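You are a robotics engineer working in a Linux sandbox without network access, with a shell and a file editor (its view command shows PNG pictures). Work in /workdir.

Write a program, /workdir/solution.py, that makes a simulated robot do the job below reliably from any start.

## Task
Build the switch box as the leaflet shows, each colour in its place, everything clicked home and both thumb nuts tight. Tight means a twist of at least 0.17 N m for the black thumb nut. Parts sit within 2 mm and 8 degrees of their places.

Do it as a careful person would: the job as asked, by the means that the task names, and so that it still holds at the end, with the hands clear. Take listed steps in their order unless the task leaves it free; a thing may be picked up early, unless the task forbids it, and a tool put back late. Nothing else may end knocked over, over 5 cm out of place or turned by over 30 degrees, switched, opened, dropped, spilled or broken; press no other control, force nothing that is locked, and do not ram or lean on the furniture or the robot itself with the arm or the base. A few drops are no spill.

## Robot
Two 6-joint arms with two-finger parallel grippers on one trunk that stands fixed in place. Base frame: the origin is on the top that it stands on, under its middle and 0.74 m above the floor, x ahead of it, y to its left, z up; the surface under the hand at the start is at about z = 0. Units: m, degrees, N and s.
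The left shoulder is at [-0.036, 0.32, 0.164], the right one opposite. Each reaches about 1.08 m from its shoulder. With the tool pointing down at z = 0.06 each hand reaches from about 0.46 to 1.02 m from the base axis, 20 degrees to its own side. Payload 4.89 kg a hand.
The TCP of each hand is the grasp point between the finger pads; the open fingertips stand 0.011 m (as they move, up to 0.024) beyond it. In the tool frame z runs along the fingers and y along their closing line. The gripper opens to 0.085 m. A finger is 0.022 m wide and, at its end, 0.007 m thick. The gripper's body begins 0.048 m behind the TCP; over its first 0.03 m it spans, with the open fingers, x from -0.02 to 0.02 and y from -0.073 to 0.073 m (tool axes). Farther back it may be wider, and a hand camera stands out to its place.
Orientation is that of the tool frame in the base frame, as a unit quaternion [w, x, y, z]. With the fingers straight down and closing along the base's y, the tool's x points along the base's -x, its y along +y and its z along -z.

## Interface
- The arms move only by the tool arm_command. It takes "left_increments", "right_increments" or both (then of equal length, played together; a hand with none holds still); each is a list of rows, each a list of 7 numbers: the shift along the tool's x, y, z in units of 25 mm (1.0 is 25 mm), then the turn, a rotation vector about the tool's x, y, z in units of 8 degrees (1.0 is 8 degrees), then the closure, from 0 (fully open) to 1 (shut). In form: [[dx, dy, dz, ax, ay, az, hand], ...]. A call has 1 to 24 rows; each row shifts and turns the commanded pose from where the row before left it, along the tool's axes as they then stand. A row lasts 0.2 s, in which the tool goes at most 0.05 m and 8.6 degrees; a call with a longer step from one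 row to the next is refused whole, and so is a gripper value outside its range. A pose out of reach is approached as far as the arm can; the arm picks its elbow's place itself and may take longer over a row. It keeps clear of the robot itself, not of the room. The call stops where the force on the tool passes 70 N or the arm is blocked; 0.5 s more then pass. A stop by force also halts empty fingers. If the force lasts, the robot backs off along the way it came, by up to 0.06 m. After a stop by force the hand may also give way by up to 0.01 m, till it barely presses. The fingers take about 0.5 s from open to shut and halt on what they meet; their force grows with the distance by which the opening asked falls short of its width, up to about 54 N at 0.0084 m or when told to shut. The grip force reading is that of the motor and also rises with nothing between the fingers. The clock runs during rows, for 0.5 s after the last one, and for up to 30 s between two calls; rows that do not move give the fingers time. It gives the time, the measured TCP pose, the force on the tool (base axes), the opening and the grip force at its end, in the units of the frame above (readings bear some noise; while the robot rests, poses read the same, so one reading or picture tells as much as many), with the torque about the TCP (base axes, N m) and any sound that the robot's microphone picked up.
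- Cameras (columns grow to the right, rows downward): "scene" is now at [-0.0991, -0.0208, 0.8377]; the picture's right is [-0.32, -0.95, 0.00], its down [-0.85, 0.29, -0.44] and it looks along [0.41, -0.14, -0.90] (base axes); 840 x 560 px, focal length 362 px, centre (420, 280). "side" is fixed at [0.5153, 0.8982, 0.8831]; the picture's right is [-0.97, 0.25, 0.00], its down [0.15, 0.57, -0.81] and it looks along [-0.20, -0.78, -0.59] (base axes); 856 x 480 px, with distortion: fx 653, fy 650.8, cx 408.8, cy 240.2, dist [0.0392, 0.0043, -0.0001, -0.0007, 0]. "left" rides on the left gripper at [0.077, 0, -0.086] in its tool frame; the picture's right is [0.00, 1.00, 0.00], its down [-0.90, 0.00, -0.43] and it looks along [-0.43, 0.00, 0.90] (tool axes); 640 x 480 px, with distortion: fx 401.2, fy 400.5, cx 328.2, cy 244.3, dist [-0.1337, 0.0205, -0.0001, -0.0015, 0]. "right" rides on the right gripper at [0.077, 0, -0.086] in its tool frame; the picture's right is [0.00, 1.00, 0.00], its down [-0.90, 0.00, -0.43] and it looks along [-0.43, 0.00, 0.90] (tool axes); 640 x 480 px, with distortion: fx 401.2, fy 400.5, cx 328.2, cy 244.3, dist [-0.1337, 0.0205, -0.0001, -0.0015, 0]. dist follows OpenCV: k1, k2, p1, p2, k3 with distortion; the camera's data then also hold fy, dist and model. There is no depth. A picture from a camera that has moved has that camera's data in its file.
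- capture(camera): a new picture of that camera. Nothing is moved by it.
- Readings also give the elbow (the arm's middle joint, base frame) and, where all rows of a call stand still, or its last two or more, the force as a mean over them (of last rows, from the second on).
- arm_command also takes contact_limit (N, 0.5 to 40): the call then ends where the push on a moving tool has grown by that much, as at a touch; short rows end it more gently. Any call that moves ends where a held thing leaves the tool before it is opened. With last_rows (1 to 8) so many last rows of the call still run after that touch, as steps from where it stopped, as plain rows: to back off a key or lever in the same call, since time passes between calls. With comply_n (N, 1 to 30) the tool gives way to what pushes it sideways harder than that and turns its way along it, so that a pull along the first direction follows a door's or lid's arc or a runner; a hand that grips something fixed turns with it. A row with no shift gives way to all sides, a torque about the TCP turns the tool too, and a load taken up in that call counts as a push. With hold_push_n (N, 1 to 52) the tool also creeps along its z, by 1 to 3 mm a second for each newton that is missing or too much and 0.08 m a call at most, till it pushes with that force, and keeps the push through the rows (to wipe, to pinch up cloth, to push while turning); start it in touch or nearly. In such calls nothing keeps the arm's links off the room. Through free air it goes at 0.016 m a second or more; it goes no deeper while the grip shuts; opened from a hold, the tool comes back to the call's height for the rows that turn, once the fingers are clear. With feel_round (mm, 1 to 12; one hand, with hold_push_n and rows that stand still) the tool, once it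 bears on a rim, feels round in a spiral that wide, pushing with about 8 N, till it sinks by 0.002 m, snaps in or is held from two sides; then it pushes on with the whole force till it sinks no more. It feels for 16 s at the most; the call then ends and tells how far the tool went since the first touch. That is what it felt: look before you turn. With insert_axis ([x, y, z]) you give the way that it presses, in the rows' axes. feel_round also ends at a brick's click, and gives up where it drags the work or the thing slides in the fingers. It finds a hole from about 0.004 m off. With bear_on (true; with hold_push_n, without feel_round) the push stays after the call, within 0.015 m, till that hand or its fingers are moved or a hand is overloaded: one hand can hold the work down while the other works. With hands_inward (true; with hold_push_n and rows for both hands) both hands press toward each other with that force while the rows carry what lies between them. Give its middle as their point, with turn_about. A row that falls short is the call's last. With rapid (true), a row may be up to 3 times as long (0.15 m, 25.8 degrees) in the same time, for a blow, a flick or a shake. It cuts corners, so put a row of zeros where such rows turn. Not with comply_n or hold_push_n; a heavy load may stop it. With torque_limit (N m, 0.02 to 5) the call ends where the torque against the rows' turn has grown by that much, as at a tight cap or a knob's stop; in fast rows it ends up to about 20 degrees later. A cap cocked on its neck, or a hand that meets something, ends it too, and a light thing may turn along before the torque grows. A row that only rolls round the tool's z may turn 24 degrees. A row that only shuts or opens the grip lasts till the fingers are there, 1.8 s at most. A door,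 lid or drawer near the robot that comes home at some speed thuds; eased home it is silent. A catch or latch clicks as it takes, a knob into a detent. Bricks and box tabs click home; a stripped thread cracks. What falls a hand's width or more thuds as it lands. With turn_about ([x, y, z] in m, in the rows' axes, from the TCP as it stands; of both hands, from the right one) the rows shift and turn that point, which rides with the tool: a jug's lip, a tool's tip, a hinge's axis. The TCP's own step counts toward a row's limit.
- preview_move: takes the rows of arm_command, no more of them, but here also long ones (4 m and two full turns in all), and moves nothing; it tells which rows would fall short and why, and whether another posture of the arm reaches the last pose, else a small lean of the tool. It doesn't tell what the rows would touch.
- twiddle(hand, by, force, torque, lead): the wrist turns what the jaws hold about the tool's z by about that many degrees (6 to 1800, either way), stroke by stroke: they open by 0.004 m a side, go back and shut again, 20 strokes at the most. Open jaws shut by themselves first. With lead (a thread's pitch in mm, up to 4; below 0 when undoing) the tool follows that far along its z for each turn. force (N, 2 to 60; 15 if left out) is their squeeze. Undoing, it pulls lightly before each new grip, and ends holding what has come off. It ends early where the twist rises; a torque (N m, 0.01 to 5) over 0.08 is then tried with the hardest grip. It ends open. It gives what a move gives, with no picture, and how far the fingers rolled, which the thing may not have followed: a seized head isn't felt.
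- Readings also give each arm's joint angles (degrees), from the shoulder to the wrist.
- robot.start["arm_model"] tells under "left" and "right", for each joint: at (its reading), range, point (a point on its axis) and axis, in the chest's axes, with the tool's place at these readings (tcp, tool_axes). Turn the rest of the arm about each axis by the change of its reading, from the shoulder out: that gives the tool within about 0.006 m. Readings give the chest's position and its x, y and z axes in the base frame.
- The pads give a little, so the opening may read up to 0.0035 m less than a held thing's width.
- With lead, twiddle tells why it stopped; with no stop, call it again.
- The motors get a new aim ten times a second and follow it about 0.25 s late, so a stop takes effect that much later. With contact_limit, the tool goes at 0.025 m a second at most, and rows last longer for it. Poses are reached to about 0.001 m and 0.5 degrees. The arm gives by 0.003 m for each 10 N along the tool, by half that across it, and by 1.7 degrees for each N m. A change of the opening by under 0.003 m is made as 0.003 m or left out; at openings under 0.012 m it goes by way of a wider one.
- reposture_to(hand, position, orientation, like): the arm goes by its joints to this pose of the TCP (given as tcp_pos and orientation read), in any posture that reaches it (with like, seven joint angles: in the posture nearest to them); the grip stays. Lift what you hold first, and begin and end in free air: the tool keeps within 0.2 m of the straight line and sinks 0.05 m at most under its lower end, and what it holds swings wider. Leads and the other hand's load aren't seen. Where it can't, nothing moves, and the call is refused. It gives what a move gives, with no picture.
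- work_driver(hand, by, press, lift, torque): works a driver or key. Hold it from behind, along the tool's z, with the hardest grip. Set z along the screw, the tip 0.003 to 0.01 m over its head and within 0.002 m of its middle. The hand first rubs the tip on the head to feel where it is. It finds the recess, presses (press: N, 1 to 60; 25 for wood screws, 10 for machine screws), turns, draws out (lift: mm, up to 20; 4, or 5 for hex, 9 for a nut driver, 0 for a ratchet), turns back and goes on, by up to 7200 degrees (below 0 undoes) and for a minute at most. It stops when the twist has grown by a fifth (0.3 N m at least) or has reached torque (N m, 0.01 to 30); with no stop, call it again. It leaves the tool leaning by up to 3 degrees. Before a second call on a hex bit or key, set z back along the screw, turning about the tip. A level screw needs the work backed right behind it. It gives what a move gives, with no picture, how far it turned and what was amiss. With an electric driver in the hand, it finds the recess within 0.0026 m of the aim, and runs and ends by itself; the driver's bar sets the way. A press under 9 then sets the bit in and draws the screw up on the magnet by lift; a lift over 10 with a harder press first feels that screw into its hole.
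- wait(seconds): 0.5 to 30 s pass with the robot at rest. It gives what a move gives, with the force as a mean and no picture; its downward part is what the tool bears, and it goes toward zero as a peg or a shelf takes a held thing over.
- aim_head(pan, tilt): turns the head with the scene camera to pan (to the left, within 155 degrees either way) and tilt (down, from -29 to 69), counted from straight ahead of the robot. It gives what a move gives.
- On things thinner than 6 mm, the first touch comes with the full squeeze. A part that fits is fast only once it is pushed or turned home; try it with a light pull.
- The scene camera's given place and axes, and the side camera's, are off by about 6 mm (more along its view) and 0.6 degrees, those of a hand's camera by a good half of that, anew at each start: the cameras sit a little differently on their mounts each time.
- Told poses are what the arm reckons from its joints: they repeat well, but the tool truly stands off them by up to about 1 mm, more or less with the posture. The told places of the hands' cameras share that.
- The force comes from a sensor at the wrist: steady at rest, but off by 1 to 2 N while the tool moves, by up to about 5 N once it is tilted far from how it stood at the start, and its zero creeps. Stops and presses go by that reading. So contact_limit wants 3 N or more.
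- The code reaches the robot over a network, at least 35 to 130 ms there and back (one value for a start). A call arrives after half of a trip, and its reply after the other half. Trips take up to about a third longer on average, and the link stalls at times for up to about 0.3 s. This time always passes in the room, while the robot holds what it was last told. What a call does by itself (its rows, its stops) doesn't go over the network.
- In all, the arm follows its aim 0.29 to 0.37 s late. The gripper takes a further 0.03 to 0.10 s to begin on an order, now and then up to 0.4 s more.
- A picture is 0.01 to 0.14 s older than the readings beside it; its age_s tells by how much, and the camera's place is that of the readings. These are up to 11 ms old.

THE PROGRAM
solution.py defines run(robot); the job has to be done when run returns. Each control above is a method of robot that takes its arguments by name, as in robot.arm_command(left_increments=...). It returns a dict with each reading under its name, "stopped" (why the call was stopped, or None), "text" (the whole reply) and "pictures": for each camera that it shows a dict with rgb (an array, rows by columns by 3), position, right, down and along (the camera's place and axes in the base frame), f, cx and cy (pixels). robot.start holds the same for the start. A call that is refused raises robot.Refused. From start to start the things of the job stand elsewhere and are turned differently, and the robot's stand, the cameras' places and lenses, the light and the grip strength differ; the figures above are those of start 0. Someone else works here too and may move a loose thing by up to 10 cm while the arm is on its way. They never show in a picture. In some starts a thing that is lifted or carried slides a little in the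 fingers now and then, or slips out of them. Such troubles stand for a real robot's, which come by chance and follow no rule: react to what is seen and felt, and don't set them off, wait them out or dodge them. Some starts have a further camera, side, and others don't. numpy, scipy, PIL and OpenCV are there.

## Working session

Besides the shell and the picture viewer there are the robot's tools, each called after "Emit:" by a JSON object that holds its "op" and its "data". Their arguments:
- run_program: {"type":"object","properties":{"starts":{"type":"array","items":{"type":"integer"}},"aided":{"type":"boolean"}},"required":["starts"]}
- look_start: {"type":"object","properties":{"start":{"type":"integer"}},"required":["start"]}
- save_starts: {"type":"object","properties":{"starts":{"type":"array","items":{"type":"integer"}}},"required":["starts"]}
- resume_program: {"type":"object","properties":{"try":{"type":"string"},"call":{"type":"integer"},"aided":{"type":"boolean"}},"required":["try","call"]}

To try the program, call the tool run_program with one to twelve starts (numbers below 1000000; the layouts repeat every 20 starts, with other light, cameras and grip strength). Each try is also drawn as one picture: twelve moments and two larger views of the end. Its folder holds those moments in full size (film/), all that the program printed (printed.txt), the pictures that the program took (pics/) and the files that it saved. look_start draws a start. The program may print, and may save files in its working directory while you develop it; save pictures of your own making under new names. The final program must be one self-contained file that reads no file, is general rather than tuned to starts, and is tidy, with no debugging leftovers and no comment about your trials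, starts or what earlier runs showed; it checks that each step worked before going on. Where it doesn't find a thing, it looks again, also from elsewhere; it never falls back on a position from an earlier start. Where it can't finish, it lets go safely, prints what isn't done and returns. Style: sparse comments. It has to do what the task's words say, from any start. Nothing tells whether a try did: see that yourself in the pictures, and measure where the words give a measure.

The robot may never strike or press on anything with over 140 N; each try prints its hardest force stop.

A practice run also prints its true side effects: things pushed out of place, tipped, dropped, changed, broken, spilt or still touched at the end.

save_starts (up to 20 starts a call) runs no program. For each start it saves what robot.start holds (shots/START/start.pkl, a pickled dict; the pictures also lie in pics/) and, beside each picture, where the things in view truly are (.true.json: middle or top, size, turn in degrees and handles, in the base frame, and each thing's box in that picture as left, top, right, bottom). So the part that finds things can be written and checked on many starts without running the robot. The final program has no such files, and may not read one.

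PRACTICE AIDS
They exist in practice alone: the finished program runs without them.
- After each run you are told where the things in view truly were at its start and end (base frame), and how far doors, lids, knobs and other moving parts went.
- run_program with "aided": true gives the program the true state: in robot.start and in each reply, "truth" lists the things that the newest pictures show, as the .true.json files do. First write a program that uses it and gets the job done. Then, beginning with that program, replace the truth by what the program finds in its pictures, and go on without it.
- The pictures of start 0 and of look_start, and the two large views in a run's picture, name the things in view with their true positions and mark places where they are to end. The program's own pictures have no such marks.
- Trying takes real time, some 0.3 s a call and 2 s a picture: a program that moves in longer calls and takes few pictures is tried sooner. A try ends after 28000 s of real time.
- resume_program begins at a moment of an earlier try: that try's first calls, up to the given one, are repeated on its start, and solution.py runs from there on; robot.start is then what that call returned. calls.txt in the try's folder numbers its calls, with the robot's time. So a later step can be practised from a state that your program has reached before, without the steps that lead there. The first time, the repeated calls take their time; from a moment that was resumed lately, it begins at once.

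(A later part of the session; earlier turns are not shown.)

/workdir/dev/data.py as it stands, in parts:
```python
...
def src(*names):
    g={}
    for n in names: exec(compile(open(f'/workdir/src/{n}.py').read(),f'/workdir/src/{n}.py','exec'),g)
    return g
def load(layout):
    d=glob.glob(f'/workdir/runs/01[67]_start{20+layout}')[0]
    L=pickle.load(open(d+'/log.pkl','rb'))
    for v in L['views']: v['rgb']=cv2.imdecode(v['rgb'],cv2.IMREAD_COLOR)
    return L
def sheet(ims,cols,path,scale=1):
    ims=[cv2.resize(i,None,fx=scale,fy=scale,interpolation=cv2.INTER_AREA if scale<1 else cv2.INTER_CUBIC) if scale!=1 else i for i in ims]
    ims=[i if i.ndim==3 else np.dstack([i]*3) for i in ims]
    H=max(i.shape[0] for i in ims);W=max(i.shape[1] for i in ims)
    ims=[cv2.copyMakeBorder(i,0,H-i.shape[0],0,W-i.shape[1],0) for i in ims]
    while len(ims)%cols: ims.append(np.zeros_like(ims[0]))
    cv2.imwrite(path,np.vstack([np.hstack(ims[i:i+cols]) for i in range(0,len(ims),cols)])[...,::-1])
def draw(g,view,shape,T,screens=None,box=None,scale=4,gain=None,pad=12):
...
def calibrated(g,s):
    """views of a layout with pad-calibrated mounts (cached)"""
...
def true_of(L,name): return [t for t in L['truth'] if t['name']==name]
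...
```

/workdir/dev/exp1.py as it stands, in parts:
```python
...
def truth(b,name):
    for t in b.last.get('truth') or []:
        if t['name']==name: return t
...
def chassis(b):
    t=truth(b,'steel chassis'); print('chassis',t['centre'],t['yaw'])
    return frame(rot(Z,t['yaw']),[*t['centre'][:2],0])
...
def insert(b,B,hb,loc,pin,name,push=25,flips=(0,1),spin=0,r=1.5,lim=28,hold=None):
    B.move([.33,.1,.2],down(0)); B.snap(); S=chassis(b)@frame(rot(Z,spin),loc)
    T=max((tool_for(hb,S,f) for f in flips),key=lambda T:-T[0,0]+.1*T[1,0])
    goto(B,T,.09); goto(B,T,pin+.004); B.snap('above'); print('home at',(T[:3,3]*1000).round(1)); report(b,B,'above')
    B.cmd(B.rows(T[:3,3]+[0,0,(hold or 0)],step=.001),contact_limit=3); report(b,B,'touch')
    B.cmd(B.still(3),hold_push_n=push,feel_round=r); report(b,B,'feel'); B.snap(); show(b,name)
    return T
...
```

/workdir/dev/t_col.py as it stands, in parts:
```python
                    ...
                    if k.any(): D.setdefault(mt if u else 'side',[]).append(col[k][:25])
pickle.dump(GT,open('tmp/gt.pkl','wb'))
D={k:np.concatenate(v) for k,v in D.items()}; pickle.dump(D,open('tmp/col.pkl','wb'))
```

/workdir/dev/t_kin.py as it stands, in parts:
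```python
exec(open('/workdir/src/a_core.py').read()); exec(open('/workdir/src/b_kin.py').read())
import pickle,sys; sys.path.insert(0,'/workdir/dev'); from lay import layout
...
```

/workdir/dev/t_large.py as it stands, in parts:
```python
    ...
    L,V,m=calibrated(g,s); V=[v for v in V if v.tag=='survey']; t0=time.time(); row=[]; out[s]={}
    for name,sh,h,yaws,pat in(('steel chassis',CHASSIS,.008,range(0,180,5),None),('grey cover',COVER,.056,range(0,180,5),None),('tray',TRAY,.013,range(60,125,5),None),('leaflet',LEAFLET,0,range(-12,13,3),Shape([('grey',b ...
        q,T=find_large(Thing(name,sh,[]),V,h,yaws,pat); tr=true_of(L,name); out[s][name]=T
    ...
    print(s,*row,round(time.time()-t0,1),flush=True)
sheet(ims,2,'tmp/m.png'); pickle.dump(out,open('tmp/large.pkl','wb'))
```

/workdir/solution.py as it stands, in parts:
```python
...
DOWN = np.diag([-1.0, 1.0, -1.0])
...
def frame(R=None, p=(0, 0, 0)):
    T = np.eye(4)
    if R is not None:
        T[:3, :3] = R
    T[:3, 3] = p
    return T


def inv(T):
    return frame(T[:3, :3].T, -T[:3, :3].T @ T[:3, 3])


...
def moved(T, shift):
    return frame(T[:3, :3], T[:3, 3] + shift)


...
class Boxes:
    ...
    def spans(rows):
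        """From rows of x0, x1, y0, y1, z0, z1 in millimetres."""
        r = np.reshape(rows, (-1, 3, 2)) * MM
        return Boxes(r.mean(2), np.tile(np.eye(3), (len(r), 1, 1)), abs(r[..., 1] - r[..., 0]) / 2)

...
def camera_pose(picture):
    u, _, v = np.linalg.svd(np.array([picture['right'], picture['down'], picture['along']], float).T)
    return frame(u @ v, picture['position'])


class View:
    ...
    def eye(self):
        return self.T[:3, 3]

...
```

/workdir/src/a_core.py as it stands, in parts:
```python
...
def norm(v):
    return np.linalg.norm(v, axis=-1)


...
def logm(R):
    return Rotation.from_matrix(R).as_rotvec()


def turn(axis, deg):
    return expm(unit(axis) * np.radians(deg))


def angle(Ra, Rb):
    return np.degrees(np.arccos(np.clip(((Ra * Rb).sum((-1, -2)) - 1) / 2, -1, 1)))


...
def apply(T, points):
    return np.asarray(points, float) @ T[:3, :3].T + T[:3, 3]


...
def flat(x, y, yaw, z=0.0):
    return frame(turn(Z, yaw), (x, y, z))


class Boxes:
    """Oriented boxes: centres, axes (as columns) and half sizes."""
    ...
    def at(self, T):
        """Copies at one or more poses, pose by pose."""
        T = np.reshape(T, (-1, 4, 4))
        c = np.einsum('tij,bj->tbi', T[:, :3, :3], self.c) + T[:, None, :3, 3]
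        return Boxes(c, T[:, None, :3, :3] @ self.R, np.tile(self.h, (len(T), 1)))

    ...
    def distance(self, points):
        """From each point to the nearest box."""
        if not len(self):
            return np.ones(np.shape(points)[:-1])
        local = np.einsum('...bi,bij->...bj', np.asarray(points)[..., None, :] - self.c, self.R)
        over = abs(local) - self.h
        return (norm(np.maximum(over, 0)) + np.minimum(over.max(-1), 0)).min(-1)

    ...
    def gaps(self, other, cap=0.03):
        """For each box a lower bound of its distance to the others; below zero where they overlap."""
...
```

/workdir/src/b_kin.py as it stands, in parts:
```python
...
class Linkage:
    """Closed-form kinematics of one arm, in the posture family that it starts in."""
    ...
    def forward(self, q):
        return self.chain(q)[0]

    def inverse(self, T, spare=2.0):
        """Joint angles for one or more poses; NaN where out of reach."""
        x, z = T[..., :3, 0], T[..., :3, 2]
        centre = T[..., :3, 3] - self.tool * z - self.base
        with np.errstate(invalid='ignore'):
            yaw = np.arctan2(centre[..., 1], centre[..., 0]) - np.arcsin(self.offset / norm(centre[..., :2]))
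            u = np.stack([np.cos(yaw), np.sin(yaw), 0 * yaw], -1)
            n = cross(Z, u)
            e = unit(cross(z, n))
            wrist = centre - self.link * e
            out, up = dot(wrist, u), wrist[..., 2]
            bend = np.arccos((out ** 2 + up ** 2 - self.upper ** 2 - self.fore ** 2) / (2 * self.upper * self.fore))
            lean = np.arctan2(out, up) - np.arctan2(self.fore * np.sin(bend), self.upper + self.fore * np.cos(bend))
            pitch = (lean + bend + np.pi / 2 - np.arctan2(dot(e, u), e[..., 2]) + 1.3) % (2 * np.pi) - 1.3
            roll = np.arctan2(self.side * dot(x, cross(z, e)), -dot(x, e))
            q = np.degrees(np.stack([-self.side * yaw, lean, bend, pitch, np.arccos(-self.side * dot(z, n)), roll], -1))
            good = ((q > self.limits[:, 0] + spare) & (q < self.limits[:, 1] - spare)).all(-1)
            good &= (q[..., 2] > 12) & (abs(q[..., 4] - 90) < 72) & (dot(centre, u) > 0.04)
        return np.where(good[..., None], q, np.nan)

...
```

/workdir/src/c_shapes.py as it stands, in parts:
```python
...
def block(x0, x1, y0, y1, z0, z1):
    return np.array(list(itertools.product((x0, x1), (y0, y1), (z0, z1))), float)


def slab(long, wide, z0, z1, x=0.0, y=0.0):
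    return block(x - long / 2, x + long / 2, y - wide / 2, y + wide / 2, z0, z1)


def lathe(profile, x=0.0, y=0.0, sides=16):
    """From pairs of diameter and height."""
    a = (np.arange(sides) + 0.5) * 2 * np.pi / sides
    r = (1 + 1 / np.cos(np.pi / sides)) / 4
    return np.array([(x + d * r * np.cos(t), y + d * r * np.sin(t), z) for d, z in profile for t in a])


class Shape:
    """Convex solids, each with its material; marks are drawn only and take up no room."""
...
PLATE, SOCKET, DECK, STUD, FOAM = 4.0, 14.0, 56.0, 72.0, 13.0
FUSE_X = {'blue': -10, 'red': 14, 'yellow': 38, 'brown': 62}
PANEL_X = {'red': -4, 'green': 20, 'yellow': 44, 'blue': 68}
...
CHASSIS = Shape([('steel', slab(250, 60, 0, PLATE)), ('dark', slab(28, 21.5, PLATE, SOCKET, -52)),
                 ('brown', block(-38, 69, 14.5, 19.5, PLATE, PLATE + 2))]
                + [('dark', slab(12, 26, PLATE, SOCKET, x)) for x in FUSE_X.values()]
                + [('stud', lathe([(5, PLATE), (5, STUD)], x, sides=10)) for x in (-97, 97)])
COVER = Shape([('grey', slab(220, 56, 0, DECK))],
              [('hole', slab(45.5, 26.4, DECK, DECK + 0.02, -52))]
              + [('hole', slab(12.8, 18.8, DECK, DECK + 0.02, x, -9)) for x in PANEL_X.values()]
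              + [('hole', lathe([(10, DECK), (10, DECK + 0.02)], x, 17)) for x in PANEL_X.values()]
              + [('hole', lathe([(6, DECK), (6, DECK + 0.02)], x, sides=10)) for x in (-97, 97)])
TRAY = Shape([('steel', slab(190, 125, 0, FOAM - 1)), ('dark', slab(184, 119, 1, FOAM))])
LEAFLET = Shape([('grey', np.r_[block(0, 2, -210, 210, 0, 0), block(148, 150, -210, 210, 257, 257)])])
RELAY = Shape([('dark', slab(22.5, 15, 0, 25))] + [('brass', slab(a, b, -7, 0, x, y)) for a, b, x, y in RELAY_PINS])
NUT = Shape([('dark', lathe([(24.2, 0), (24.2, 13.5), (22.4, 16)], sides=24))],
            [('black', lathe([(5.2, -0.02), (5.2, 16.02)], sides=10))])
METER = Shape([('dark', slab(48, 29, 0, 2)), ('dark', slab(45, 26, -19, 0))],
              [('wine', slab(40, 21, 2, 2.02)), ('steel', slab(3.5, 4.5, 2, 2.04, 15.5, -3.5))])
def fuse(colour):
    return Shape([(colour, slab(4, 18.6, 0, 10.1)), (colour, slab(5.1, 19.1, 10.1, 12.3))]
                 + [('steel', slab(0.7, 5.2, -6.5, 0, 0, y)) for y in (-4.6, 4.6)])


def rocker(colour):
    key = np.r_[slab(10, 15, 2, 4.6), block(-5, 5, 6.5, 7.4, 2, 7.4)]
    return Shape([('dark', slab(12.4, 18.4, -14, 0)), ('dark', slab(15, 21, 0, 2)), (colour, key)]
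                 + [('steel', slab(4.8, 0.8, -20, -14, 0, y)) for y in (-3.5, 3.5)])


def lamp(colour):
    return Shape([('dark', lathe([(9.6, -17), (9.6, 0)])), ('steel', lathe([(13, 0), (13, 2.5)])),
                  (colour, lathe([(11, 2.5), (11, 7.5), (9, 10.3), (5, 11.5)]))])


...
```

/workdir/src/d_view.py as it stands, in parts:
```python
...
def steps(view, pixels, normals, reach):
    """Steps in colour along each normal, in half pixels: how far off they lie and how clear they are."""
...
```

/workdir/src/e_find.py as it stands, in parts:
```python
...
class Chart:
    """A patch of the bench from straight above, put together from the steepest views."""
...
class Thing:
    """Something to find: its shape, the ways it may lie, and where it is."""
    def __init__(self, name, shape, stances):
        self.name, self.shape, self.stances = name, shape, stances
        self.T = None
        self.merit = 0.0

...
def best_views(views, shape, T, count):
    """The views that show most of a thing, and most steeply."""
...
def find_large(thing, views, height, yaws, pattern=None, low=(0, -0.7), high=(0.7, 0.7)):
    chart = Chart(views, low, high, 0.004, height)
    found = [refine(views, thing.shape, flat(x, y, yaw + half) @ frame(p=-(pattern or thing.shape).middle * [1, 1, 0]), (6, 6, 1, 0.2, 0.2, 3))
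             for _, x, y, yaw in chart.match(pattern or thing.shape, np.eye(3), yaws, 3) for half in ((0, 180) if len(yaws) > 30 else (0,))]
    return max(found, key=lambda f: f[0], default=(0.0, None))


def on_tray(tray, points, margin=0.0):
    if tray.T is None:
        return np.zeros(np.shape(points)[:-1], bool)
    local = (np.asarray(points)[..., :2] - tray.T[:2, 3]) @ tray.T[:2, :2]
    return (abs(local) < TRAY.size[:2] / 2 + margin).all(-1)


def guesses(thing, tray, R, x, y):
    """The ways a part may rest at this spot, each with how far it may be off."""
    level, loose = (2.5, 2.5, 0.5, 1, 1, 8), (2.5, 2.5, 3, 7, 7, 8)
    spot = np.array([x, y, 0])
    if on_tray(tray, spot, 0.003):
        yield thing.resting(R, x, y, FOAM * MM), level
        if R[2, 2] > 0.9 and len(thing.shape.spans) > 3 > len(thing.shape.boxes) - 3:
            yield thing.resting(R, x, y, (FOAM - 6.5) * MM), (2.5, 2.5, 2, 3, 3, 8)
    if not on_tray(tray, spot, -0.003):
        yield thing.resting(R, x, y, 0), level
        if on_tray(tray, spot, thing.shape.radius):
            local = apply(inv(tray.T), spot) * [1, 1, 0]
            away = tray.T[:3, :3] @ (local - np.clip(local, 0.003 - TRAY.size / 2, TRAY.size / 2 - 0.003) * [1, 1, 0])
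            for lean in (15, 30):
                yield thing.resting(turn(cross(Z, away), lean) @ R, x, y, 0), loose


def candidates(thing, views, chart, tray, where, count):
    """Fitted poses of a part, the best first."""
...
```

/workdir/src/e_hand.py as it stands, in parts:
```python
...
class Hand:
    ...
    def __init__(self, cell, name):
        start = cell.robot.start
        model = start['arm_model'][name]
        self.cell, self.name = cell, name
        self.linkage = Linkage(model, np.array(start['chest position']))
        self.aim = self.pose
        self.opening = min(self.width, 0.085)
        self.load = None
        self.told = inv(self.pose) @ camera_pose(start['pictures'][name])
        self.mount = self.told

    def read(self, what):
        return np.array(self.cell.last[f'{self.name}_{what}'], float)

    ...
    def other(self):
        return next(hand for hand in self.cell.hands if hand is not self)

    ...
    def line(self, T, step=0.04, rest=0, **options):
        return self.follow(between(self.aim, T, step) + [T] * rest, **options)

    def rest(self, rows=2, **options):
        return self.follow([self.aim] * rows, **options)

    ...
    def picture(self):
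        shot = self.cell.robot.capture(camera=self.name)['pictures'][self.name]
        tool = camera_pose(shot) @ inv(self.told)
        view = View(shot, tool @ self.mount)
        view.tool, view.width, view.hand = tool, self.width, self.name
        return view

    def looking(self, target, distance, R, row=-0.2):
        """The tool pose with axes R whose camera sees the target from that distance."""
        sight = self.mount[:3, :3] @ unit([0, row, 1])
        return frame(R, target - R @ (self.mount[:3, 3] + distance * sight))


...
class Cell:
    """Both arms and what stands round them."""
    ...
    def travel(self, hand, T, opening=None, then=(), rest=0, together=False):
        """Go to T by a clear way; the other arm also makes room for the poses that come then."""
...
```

View /workdir/tmp/m.png

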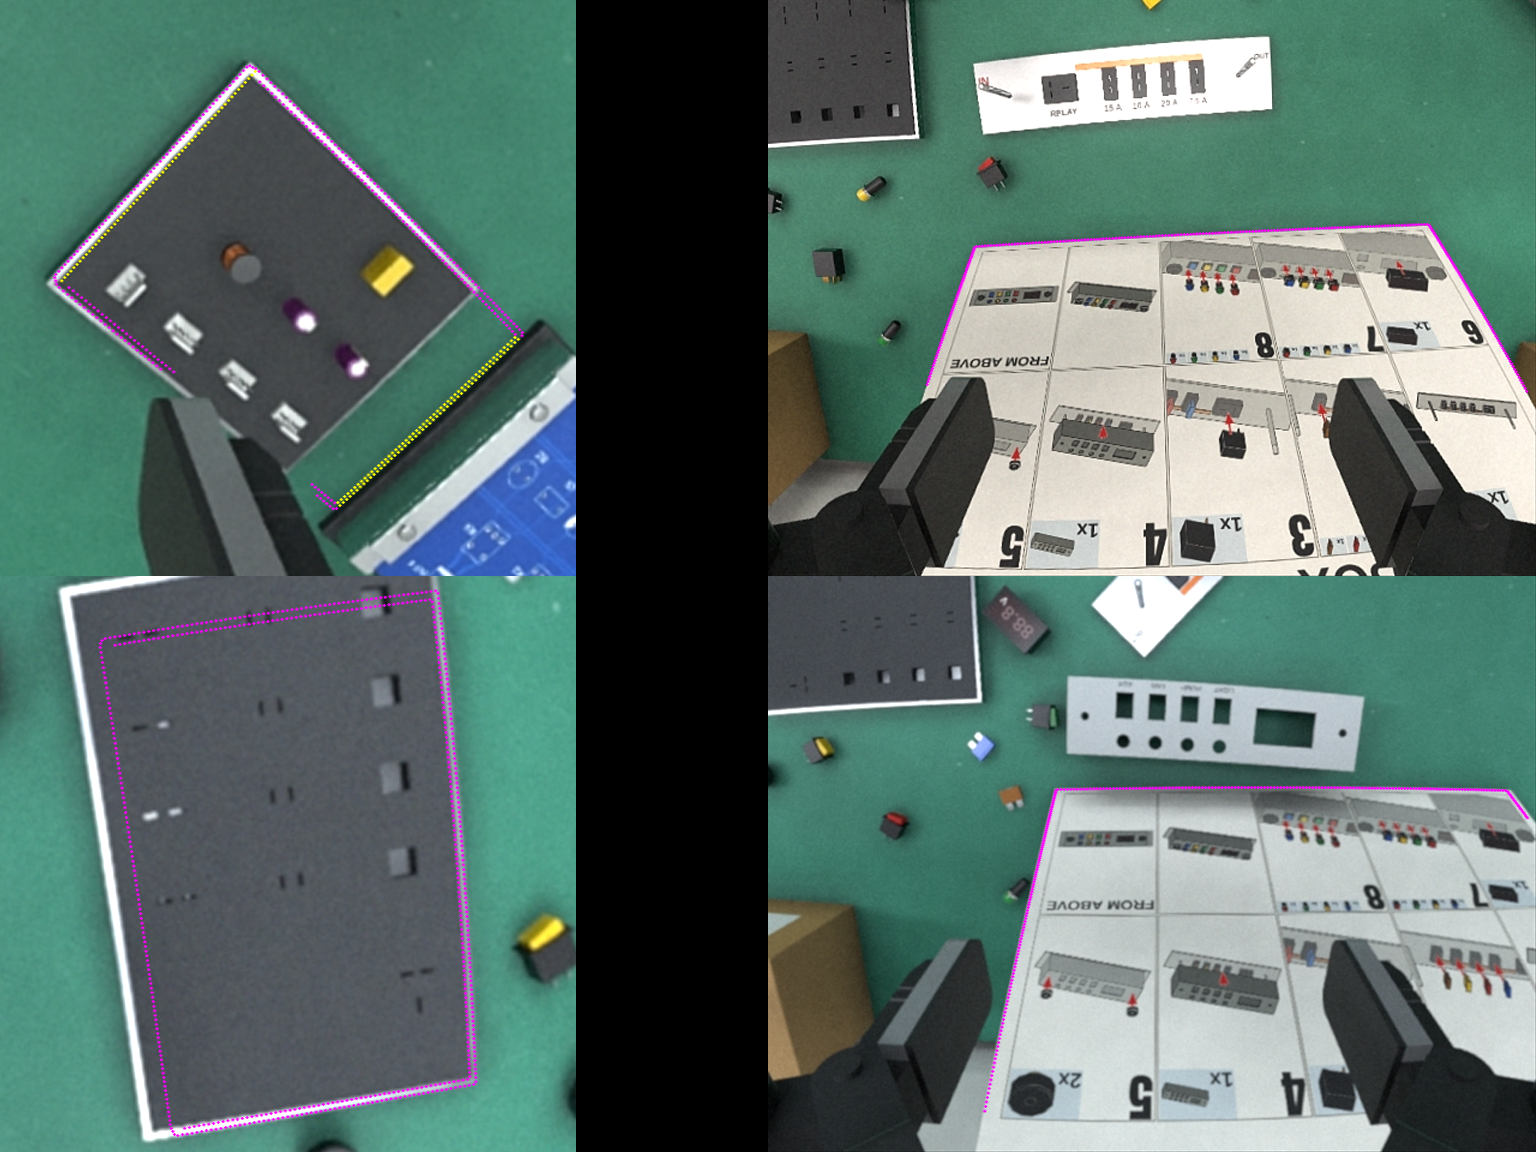

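```bash
cd /workdir; cat >> dev/data.py <<'EOF'
def tune(g,make,P,cases,steps,rounds=3,slack=.8,verbose=True):
    """cases: [views, T, spread, screens]; maximise the mean share over shape parameters"""
    def ev(P,store=False,reaches=(1,1),wide=0):
        sh=make(P); out=[]
        for c in cases:
            T,q=g['fit']([(v,sh,np.eye(4),None) for v in c[0]],c[1],c[2],wide,slack,reaches); out.append(q)
            if store: c[1]=T
        return np.mean(out)
    print('start',round(ev(P,True,(3,2,1.5,1,1)),3))
    for r in range(rounds):
        for k,d in steps.items():
            d=d*(1 if r<rounds-1 else .7)
            f=[ev({**P,k:P[k]+i*d}) for i in(-1,0,1)]; c=f[0]-2*f[1]+f[2]
            P[k]+=d*(np.clip((f[0]-f[2])/2/c,-1.5,1.5) if c<0 else np.sign(f[2]-f[0])*1.5); ev(P,True,(1,))
        if verbose or r==rounds-1: print({k:round(float(v),2) for k,v in P.items()},round(ev(P,True),3),flush=True)
    return P
EOF
cat > dev/t_tray.py <<'EOF'
import sys,time; sys.path.insert(0,'dev')
from data import *
g=src('a_core','b_kin','c_shapes','d_view','e_find'); globals().update(g)
np.set_printoptions(suppress=True,precision=2,linewidth=160)
def make(P): return Shape([('steel',slab(P['l'],P['w'],0,P['h'])),('dark',slab(P['l']-2*P['r'],P['w']-2*P['r'],1,P['f']))])
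P=dict(l=209.,w=137.,h=12.,r=3.,f=13.); cases=[]
for s in(1,2,3,7,9,13,14,16):
    L,V,m=calibrated(g,s); V=[v for v in V if v.tag=='survey']
    q,T=find_large(Thing('',make(P),[]),V,.013,range(60,125,5),high=(.7,.3)); print(q,T[:2,3])
    cases.append([[x[0] for x in best_views(V,make(P),T,5)],T,(3,3,.3,.1,.1,1)])
tune(g,make,P,cases,dict(l=.8,w=.8,r=.4,h=1.5,f=1.),4)
sheet([draw(g,cases[i][0][k],make(P),cases[i][1],scale=3,box=130) for i,k in((0,4),(1,3))],2,'tmp/m.png')
EOF
export OMP_NUM_THREADS=1 OPENBLAS_NUM_THREADS=1; time python3 dev/t_tray.py
```

```text
0.7471883028063153 [ 0.27 -0.19]
0.7550806798043784 [ 0.32 -0.13]
0.8123608041452934 [ 0.32 -0.14]
0.8067059494603644 [ 0.32 -0.13]
0.7928151534345611 [ 0.32 -0.13]
0.862893327109496 [ 0.27 -0.13]
0.7757495830454969 [ 0.32 -0.13]
0.7945422687519116 [ 0.32 -0.14]
start 0.876
{'l': 208.65, 'w': 137.01, 'h': 11.87, 'r': 2.67, 'f': 13.12} 0.902
{'l': 208.75, 'w': 137.0, 'h': 11.84, 'r': 2.7, 'f': 13.08} 0.903
{'l': 208.72, 'w': 136.99, 'h': 11.8, 'r': 2.71, 'f': 13.06} 0.903
{'l': 208.71, 'w': 136.98, 'h': 11.66, 'r': 2.71, 'f': 12.87} 0.904Traceback (most recent call last):
  File "/workdir/dev/t_tray.py", line 12, in <module>
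    sheet([draw(g,cases[i][0][k],make(P),cases[i][1],scale=3,box=130) for i,k in((0,4),(1,3))],2,'tmp/m.png')
                  ~~~~~~~~~~~^^^
IndexError: list index out of range

real	0m19.649s
user	0m19.257s
sys	0m0.380s
```

View /workdir/tmp/m.png

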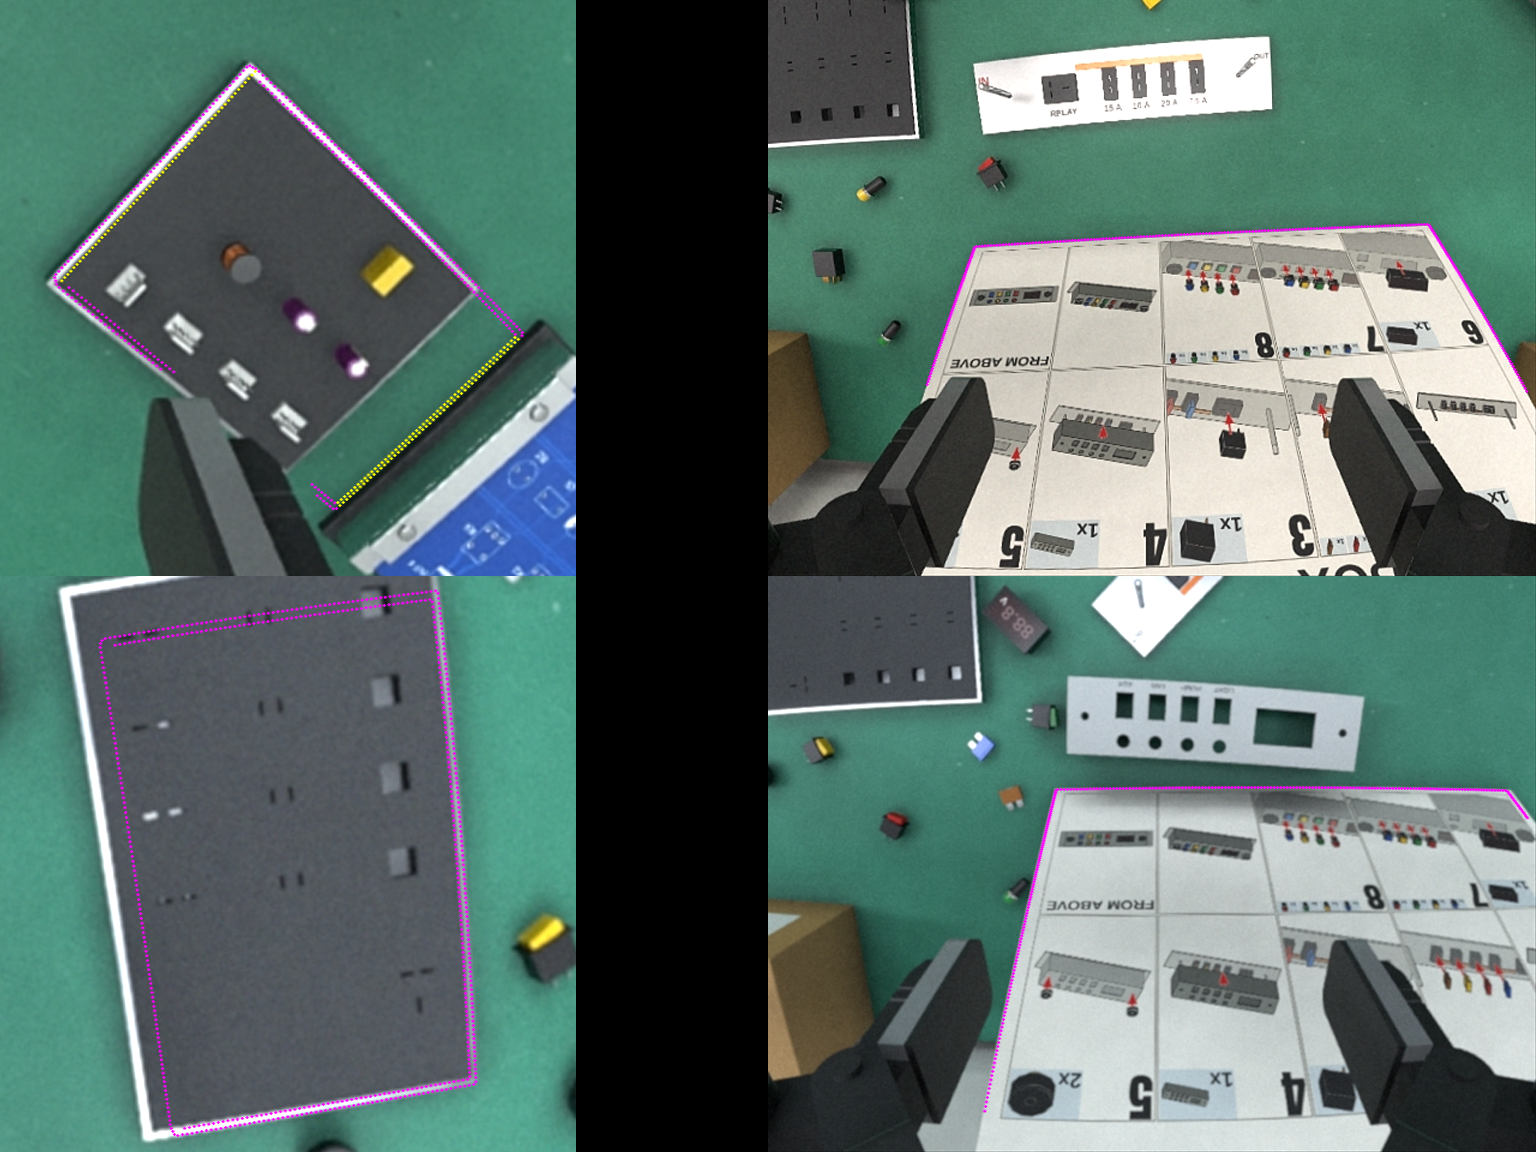

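```bash
cd /workdir; python3 - <<'EOF'
p='/workdir/src/c_shapes.py'; s=open(p).read()
s=s.replace("slab(190, 125, 0, FOAM - 1)), ('dark', slab(184, 119, 1, FOAM)","slab(208.7, 137, 0, FOAM - 1)), ('dark', slab(203.3, 131.6, 1, FOAM)")
open(p,'w').write(s)
p='/workdir/src/e_find.py'; s=open(p).read()
s=s.replace("        if R[2, 2] > 0.9 and len(thing.shape.spans) > 3 > len(thing.shape.boxes) - 3:\n","        if R[2, 2] > 0.9 and thing.kind in ('fuse', 'rocker', 'relay'):\n")
s=s.replace("self.name, self.shape, self.stances = name, shape, stances","self.name, self.kind, self.shape, self.stances = name, name.split()[-1], shape, stances")
s+='''

def make_parts():
    full, half = range(0, 360, 15), range(0, 180, 15)
    up, over = np.eye(3), turn(X, 180)
    flanks = [(turn(X, 88), full, 0.8), (turn(X, -88), full, 0.8)]
    return ([Thing(f'{c} fuse', fuse(c), [(turn(Y, -87), full, 1), (up, half, 0.9), flanks[0]]) for c in FUSE_X]
            + [Thing('relay', RELAY, [(turn(X, 90), full, 1), (turn(X, -90), full, 0.97), (turn(Y, 90), full, 0.8),
                                      (turn(Y, -90), full, 0.8), (over, full, 0.8), (up, half, 0.7)])]
            + [Thing(f'{k} nut', NUT, [(up, [0], 1), (turn(X, 90), half, 0.8)]) for k in ('first', 'second')]
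            + [Thing('meter', METER, [(up, range(0, 360, 10), 1), (over, half, 0.7), *flanks])]
            + [Thing(f'{c} rocker', rocker(c), [(turn(Y, -84), full, 1), (turn(Y, 84), full, 0.97), (up, full, 0.9), *flanks]) for c in PANEL_X]
            + [Thing(f'{c} lamp', lamp(c), [(turn(Y, -84), full, 1), (up, [0], 0.8)]) for c in PANEL_X])


def share_out(found, taken):
    """Give each part its best candidate that no better one has claimed."""
    poses = {}
    for merit, T, thing in sorted(found, key=lambda f: -f[0]):
        boxes = thing.shape.boxes.at(T)
        if thing not in poses and boxes.gaps(taken).min() > -0.0035:
            poses[thing] = merit, T
            taken = taken + boxes
    return poses
'''
open(p,'w').write(s)
EOF
cat > dev/t_find.py <<'EOF'
import sys,time; sys.path.insert(0,'dev')
from data import *
g=src('a_core','b_kin','c_shapes','d_view','e_find'); globals().update(g)
np.set_printoptions(suppress=True,precision=2,linewidth=160)
GT=pickle.load(open('tmp/gt.pkl','rb')); LG=pickle.load(open('tmp/large.pkl','rb')); ims=[]
for s in map(int,sys.argv[2:]):
    L,V,m=calibrated(g,s); V=[v for v in V if v.tag=='survey']; t0=time.time()
    tray=Thing('tray',TRAY,[]); q,tray.T=find_large(tray,V,.013,range(60,125,5),high=(.7,.3))
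    big=CHASSIS.boxes.at(LG[s]['steel chassis'])+COVER.boxes.at(LG[s]['grey cover'])+LEAFLET.boxes.at(LG[s]['leaflet'])
    ch=Chart(V,(0,-.72),(.64,.42),.002,lambda p:np.where(on_tray(tray,p,.004),.028,.011))
    where=(cv2.blur(ch.clear,(31,31))>.3)|on_tray(tray,ch.points,.01)
    where&=big.distance(ch.points*[1,1,0]+.002*Z)>0.002
    parts=make_parts(); found=[]
    for p in parts:
        p.stances=[x for x in p.stances if x[2]>=.9]
        if p.name!='second nut': c=candidates(p,V,ch,tray,where,8 if p.kind in('nut','relay','meter') else 4)
        found+=[(q,T,p) for q,T in c]
    poses=share_out(found,Boxes()); row=[]
    for p in parts:
        if p not in poses: row.append(p.name+' MISSING'); continue
        q,T=poses[p]; c=apply(T,p.shape.middle)
        gt=[x for x in GT[s] if p.kind in x[0] and (p.kind in('nut','relay','meter') or p.name.split()[0] in x[0])]
        rival=max([a for a,B,pp in found if pp is p and all(norm(apply(B,p.shape.middle)-apply(poses[o][1],o.shape.middle))>.012 for o in poses if o.name==p.name or o.kind==p.kind=='nut')],default=0)
        d=a=0
        if gt:
            G=min(gt,key=lambda x:norm(apply(x[1],p.shape.middle)-c))[1]; d=norm(apply(G,p.shape.middle)-c)*1000
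            a=angle(G[:3,:3],T[:3,:3]) if p.kind in('relay','meter','rocker') else np.degrees(np.arccos(np.clip(G[:3,2]@T[:3,2],-1,1)))
        if d>2.5 or a>7 or q<.33 or rival>.7*q:
            row.append('%s q%.2f r%.2f d%.1f a%.0f'%(p.name,q,rival,d,a)); im=draw(g,best_views(V,p.shape,T,1)[0][0],p.shape,T,scale=3,box=33); cv2.putText(im,'%d %s'%(s,p.name),(2,12),0,.45,(255,255,255),1); ims.append(im)
    print(s,'tray %.2f'%tray.T[1,3],'med %.2f'%np.median([v[0] for v in poses.values()]),'t %.0f'%(time.time()-t0),'; '.join(row),flush=True)
if ims: sheet(ims,9,sys.argv[1])
EOF
export OMP_NUM_THREADS=1 OPENBLAS_NUM_THREADS=1; (python3 dev/t_find.py tmp/m1.png $(seq 0 9) > tmp/o1 2>&1 & python3 dev/t_find.py tmp/m2.png $(seq 10 19) > tmp/o2 2>&1; wait); cat tmp/o1 tmp/o2
```

```text
0 tray -0.43 med 0.40 t 6 meter q0.31 r0.00 d0.8 a0; red lamp q0.32 r0.12 d0.3 a0; blue lamp q0.31 r0.12 d0.0 a0
1 tray -0.19 med 0.44 t 5 yellow lamp q0.28 r0.11 d0.0 a0
2 tray -0.13 med 0.42 t 5 yellow rocker q0.08 r0.18 d324.5 a111; red lamp q0.23 r0.12 d0.4 a1; blue lamp q0.32 r0.12 d0.0 a0
3 tray -0.14 med 0.49 t 6 meter q0.27 r0.00 d0.9 a1; red lamp q0.32 r0.11 d0.3 a1; blue lamp q0.33 r0.11 d0.0 a0
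4 tray -0.24 med 0.42 t 5 meter q0.29 r0.00 d0.8 a1; red lamp q0.30 r0.07 d0.1 a0; green lamp q0.27 r0.07 d0.8 a6; blue lamp q0.32 r0.07 d0.0 a0
5 tray -0.13 med 0.48 t 6 meter q0.31 r0.10 d1.7 a51; yellow lamp q0.28 r0.28 d0.0 a0
6 tray -0.24 med 0.47 t 5 red lamp q0.32 r0.11 d0.2 a1; blue lamp q0.07 r0.11 d0.0 a0
7 tray -0.13 med 0.47 t 5 meter q0.30 r0.09 d0.9 a1
8 tray -0.19 med 0.47 t 6 first nut q0.57 r0.00 d4.9 a39; meter q0.32 r0.10 d0.6 a180; yellow rocker q0.46 r0.09 d1.5 a180
9 tray -0.13 med 0.41 t 6 red lamp q0.32 r0.11 d0.1 a1; yellow lamp q0.32 r0.11 d0.0 a0
10 tray -0.23 med 0.40 t 6 meter q0.30 r0.12 d0.5 a1; green rocker q0.35 r0.14 d2.8 a1; blue rocker MISSING; red lamp q0.25 r0.11 d1.6 a7; green lamp q0.26 r0.11 d1.5 a9; yellow lamp q0.21 r0.11 d0.0 a0; blue lamp q0.32 r0.07 d0.0 a0
11 tray -0.23 med 0.43 t 5 second nut q0.29 r0.22 d1.0 a0; blue lamp q0.32 r0.12 d0.0 a0
12 tray -0.13 med 0.39 t 5 meter q0.31 r0.00 d0.7 a179
13 tray -0.13 med 0.38 t 6 meter q0.27 r0.12 d0.6 a179; green rocker MISSING; yellow rocker q0.30 r0.12 d0.1 a3; green lamp q0.18 r0.06 d2.5 a11; yellow lamp q0.26 r0.06 d0.0 a0; blue lamp q0.30 r0.06 d0.0 a0
14 tray -0.13 med 0.48 t 6 blue lamp q0.29 r0.12 d0.0 a0
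15 tray -0.19 med 0.42 t 5 second nut MISSING; meter q0.33 r0.10 d0.6 a0; red rocker q0.31 r0.08 d0.3 a3; green rocker q0.08 r0.21 d327.5 a114
16 tray -0.14 med 0.42 t 6 yellow lamp q0.31 r0.13 d0.0 a0
17 tray -0.23 med 0.42 t 5 second nut q0.30 r0.00 d0.3 a0; meter q0.26 r0.00 d0.5 a1; green rocker MISSING; red lamp q0.14 r0.11 d5.4 a5; blue lamp q0.29 r0.11 d0.0 a0
18 tray -0.13 med 0.47 t 6 meter q0.29 r0.00 d0.5 a0; green rocker q0.52 r0.11 d0.9 a180; yellow lamp q0.31 r0.10 d0.0 a0
19 tray -0.24 med 0.43 t 5 meter q0.28 r0.10 d0.8 a0; red lamp q0.26 r0.06 d0.4 a1; yellow lamp q0.30 r0.06 d0.0 a0
```

```bash
cd /workdir; git init -q 2>/dev/null; mv src/e_hand.py src/f_hand.py; python3 - <<'EOF'
p='/workdir/src/f_hand.py'; s=open(p).read()
s=s.replace("""        self.told = inv(self.pose) @ camera_pose(start['pictures'][name])
        self.mount = self.told
""","""        self.mount = MOUNT
""").replace("inv(self.told)","inv(MOUNT)")
open(p,'w').write(s)
p='/workdir/src/b_kin.py'; s=open(p).read()
s=s.replace("TABLE = ","MOUNT = frame(turn(Y, -25.5) @ turn(Z, 90), (0.0769, 0, -0.0858))\nTABLE = ").replace("(q[..., 2] > 12) &","(q[..., 2] > 12) & (q[..., 2] < 157) &")
open(p,'w').write(s)
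EOF
cat > dev/build.sh <<'EOF'
#!/bin/bash
cd /workdir; cat src/[a-z]_*.py "$@" > solution.py; python3 -m py_compile solution.py && wc -l solution.py
EOF
chmod +x dev/build.sh
cat > dev/close0.py <<'EOF'

import pickle
def tilted(yaw,pitch=0,roll=0): return turn(Z,yaw)@turn(X,roll)@turn(Y,pitch)@DOWN
def run(robot):
    cell=Cell(robot); LOG=[]; truth={}
    def shot(hand,tag):
        r=robot.capture(camera=hand.name); p=dict(r['pictures'][hand.name]); p['rgb']=cv2.imencode('.png',p['rgb'])[1]
        p.update(tag=tag,hand=hand.name,width=hand.width,pose=hand.pose,aim=hand.aim,q=hand.joints,oq=hand.other.joints,ow=hand.other.width); LOG.append(p)
        for t in r.get('truth') or []: truth[t['name'],tuple(t['centre'])]=t
    for hand in cell.hands:
        p=hand.aim[:3,3]; hand.line(frame(hand.aim[:3,:3],(min(p[0],.52),p[1],max(p[2],.33))))
    hand=cell.hands[0]
    for x,y,yaw,pitch,d,w in [(.36,.38,40,5,.42,.05),(.18,.25,90,8,.40,.02),(.16,.05,105,10,.38,.085),(.36,-.08,-80,8,.42,.05)]:
        cell.travel(hand,hand.looking(np.array([x,y,0]),d,tilted(yaw,pitch),-.15),w,rest=1); shot(hand,'survey')
    cell.furniture=Boxes.spans([[500, 700, -900, 900, 0, 100], [540, 700, -400, 500, 0, 200], [680, 900, -1500, 1500, 0, 1500]])
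    names={t['name']:t for t in truth.values()}
    for name,t in names.items():
        c=np.array(t['centre'])
        if 'chassis' in name: chassis=t
        if t['size'][0]>.1: d=.2
        elif abs(c[1]+.05)>.3 or c[0]<.17 or c[0]>.45: continue
        else: d=.165
        for yaw,pitch,roll in ((0,20,0),(70,0,0),(-70,0,0),(0,-5,0),(100,-8,0),(-100,-8,0)):
            try: cell.travel(hand,hand.looking(c,d,tilted(yaw,pitch,roll),-.15),.085,rest=2); shot(hand,name)
            except Trouble as e: pass
    c=np.array(chassis['centre'])*[1,1,0]; T0=hand.looking(c,.23,tilted(chassis['yaw']+90 if abs(chassis['yaw']+90)<100 else chassis['yaw']-90,10),-.2); cell.travel(hand,T0,.085)
    rnd=np.random.default_rng(0)
    for k in range(30):
        if k%5!=4: hand.line(moved(T0,rnd.normal(size=3)*(.004 if k<15 else .0007)),rest=2)
        else: hand.rest(2)
        shot(hand,'noise')
    pickle.dump(dict(views=LOG,truth=list(truth.values()),start={k:v for k,v in robot.start.items() if k!='truth'}),open('log.pkl','wb'))
EOF
dev/build.sh dev/close0.py; python3 -c "
import sys; sys.path.insert(0,'dev')
from data import *
g=src('a_core','b_kin'); print(g['MOUNT'].round(4))"
```

```text
1021 solution.py
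[[ 0.     -0.9026 -0.4305  0.0769]
 [ 1.      0.      0.      0.    ]
 [ 0.     -0.4305  0.9026 -0.0858]
 [ 0.      0.      0.      1.    ]]
```

Emit:
{"op": "run_program", "data": {"starts": [22,23], "aided": true}}

```text
start 22: the program ran to its end; ended at 349 s after 218 calls; force stops 0; side effects: none; picture: runs/018_start22/film.png
truly, at the start (base frame, m): steel chassis middle [0.305, 0.14, 0.036], turned -90.0 degrees; grey cover middle [0.302, 0.463, 0.028], turned 115.0 degrees; brown blade fuse middle [0.373, 0.008, 0.002], turned -37.0 degrees; red blade fuse middle [0.362, 0.131, 0.002], turned 25.0 degrees; blue blade fuse middle [0.37, -0.292, 0.002], turned 60.0 degrees; yellow blade fuse middle [0.136, -0.111, 0.002], turned -131.0 degrees; plug-in relay middle [0.437, -0.028, 0.008], turned -103.0 degrees; black thumb nut middle [0.178, 0.052, 0.008], turned 33.0 degrees; black thumb nut middle [0.222, -0.11, 0.008], turned 36.0 degrees; panel voltmeter middle [0.309, -0.043, 0.024], turned -171.0 degrees; red rocker switch middle [0.133, -0.185, 0.007], turned -87.0 degrees; green rocker switch middle [0.409, 0.175, 0.007], turned 24.0 degrees; yellow rocker switch middle [0.068, 0.061, 0.007], turned -97.0 degrees; blue rocker switch middle [0.434, 0.236, 0.007], turned -104.0 degrees; red pilot lamp middle [0.456, 0.182, 0.006], turned -1.0 degrees; green pilot lamp middle [0.18, 0.149, 0.006], turned 92.0 degrees
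truly, at the end (base frame, m): steel chassis middle [0.305, 0.14, 0.036], turned -90.0 degrees; grey cover middle [0.302, 0.463, 0.028], turned 115.0 degrees; brown blade fuse middle [0.373, 0.008, 0.002], turned -37.0 degrees; red blade fuse middle [0.362, 0.131, 0.002], turned 25.0 degrees; blue blade fuse middle [0.37, -0.292, 0.002], turned 60.0 degrees; yellow blade fuse middle [0.136, -0.111, 0.002], turned -131.0 degrees; plug-in relay middle [0.437, -0.028, 0.008], turned -103.0 degrees; black thumb nut middle [0.178, 0.052, 0.008], turned 33.0 degrees; black thumb nut middle [0.222, -0.11, 0.008], turned 36.0 degrees; panel voltmeter middle [0.309, -0.043, 0.024], turned -171.0 degrees; red rocker switch middle [0.133, -0.185, 0.007], turned -87.0 degrees; green rocker switch middle [0.409, 0.175, 0.007], turned 24.0 degrees; yellow rocker switch middle [0.068, 0.061, 0.007], turned -97.0 degrees; blue rocker switch middle [0.434, 0.236, 0.007], turned -104.0 degrees; red pilot lamp middle [0.456, 0.182, 0.006], turned -1.0 degrees; green pilot lamp middle [0.18, 0.149, 0.006], turned 92.0 degrees

start 23: the program ran to its end; ended at 312 s after 202 calls; force stops 0; side effects: none; picture: runs/018_start23/film.png
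truly, at the start (base frame, m): steel chassis middle [0.375, 0.188, 0.036], turned 83.0 degrees; grey cover middle [0.251, 0.445, 0.028], turned 93.0 degrees; brown blade fuse middle [0.181, -0.249, 0.002], turned 23.0 degrees; red blade fuse middle [0.274, 0.041, 0.002], turned 13.0 degrees; blue blade fuse middle [0.35, 0.027, 0.002], turned 65.0 degrees; yellow blade fuse middle [0.202, -0.21, 0.002], turned 98.0 degrees; plug-in relay middle [0.089, -0.148, 0.008], turned -99.0 degrees; black thumb nut middle [0.422, -0.133, 0.008], turned -99.0 degrees; black thumb nut middle [0.455, -0.027, 0.008], turned 9.0 degrees; panel voltmeter middle [0.18, -0.057, 0.011], turned 110.0 degrees; red rocker switch middle [0.481, -0.102, 0.007], turned 121.0 degrees; green rocker switch middle [0.453, -0.228, 0.007], turned 106.0 degrees; yellow rocker switch middle [0.25, 0.092, 0.007], turned -158.0 degrees; blue rocker switch middle [0.237, 0.001, 0.007], turned 174.0 degrees; red pilot lamp middle [0.508, 0.013, 0.006], turned -19.0 degrees; green pilot lamp middle [0.454, 0.106, 0.006], turned 168.0 degrees
truly, at the end (base frame, m): steel chassis middle [0.375, 0.188, 0.036], turned 83.0 degrees; grey cover middle [0.251, 0.445, 0.028], turned 93.0 degrees; brown blade fuse middle [0.181, -0.249, 0.002], turned 23.0 degrees; red blade fuse middle [0.274, 0.041, 0.002], turned 13.0 degrees; blue blade fuse middle [0.35, 0.027, 0.002], turned 65.0 degrees; yellow blade fuse middle [0.202, -0.21, 0.002], turned 98.0 degrees; plug-in relay middle [0.089, -0.148, 0.008], turned -99.0 degrees; black thumb nut middle [0.422, -0.133, 0.008], turned -99.0 degrees; black thumb nut middle [0.455, -0.027, 0.008], turned 9.0 degrees; panel voltmeter middle [0.18, -0.057,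 0.011], turned 110.0 degrees; red rocker switch middle [0.481, -0.102, 0.007], turned 121.0 degrees; green rocker switch middle [0.453, -0.228, 0.007], turned 106.0 degrees; yellow rocker switch middle [0.25, 0.092, 0.007], turned -158.0 degrees; blue rocker switch middle [0.237, 0.001, 0.007], turned 174.0 degrees; red pilot lamp middle [0.508, 0.013, 0.006], turned -19.0 degrees; green pilot lamp middle [0.454, 0.106, 0.006], turned 168.0 degrees
```

```bash
cd /workdir; python3 - <<'EOF'
p='/workdir/dev/data.py'; s=open(p).read()
s=s.replace("    d=glob.glob(f'/workdir/runs/01[67]_start{20+layout}')[0]\n","    d=glob.glob(f'/workdir/runs/01[67]_start{20+layout}')[0] if isinstance(layout,int) else '/workdir/runs/'+layout\n")
open(p,'w').write(s)
EOF
cat > dev/t_noise.py <<'EOF'
import sys,time; sys.path.insert(0,'dev')
from data import *
g=src('a_core','b_kin','c_shapes','d_view','e_find'); globals().update(g)
np.set_printoptions(suppress=True,precision=2,linewidth=160)
def make(P): return Shape([('steel', slab(P['L'],P['W'], 0, P['pl'])), ('dark', slab(P['sl'],P['sw'], P['pl'], P['st'], P['sx'])),
                 ('brown', block(P['b0'],P['b1'],P['b2'],P['b3'], P['pl'], P['pl'] + P['bh']))]
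                + [('dark', slab(P['hl'],P['hw'], P['pl'], P['ht'], x)) for x in FUSE_X.values()]
                + [('stud', lathe([(P['sd'], P['pl']), (P['sd'], P['stud'])], x, sides=10)) for x in (-97, 97)])
P=dict(L=250.,W=60.,pl=4.,sl=28.,sw=21.5,st=14.,sx=-52.,b0=-38.,b1=69.,b2=14.5,b3=19.5,bh=2.,hl=12.,hw=26.,ht=14.,sd=5.,stud=72.)
cases=[]
for run in('018_start22','018_start23'):
    L,V,m=calibrated(g,run); print(m['leftq']); t=true_of(L,'steel chassis')[0]; T0=flat(*t['centre'][:2],t['yaw'])
    for v in V:
        if v.tag=='steel chassis': cases.append([[v],fit([(v,CHASSIS,np.eye(4),None)],T0,(1.5,1.5,1,.2,.2,.5),8)[0],(1.5,1.5,1,.15,.15,.5)])
    E=[]
    for v in V:
        if v.tag=='noise':
            T,q=fit([(v,CHASSIS,np.eye(4),None)],T0,(1.5,1.5,1,.2,.2,.5),8); T,q=fit([(v,CHASSIS,np.eye(4),None)],T,(3,3,3,1,1,1),0,reaches=(1,1,1))
            true=T0@inv(T)@v.tool; lk=Linkage(L['start']['arm_model']['left'],np.array(L['start']['chest position']))
            c=apply(inv(v.tool),T0[:3,3]); e=[]
            for est in(v.tool,v.p['pose'],v.p['aim'],lk.forward(v.p['q'])): e+=[*(apply(est,c)-apply(true,c))*1000,np.degrees(logm(est[:3,:3]@true[:3,:3].T))[2]]
            E.append(e)
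    E=np.array(E); print('pic|pose|aim|fk std',E.std(0).reshape(4,4),'mean',E.mean(0)[:4]); print((E-E.mean(0))[[2,3,4,5,6,7,8,9]][:,:12])
print(len(cases))
tune(g,make,P,cases,dict(L=.4,W=.3,pl=.4,sl=.3,sw=.3,st=.5,sx=.2,b0=.4,b1=.4,b2=.3,b3=.3,bh=.4,hl=.3,hw=.3,ht=.5,sd=.3,stud=.6),3,.01)
EOF
export OMP_NUM_THREADS=1 OPENBLAS_NUM_THREADS=1; time python3 dev/t_noise.py
```

```text
Traceback (most recent call last):
  File "/workdir/dev/t_noise.py", line 12, in <module>
    L,V,m=calibrated(g,run); print(m['leftq']); t=true_of(L,'steel chassis')[0]; T0=flat(*t['centre'][:2],t['yaw'])
          ~~~~~~~~~~^^^^^^^
  File "/workdir/dev/data.py", line 46, in calibrated
    T,q=g['fit'](sights,np.eye(4),(2.5,2.5,3.5,.35,.35,.35),28,reaches=(3,2.5,2,1.5,1,1,1)); mounts[h]=g['inv'](T)@M0; mounts[h+'q']=q; mounts[h+'T']=T
        ~~~~~~~~^^^^^^^^^^^^^^^^^^^^^^^^^^^^^^^^^^^^^^^^^^^^^^^^^^^^^^^^^^^^^^^^^^^^^^^^^^^
  File "/workdir/src/d_view.py", line 144, in fit
    start, middle, share = T, sights[0][1].middle, 0.0
                              ~~~~~~^^^
IndexError: list index out of range

real	0m1.010s
user	0m0.889s
sys	0m0.105s
```

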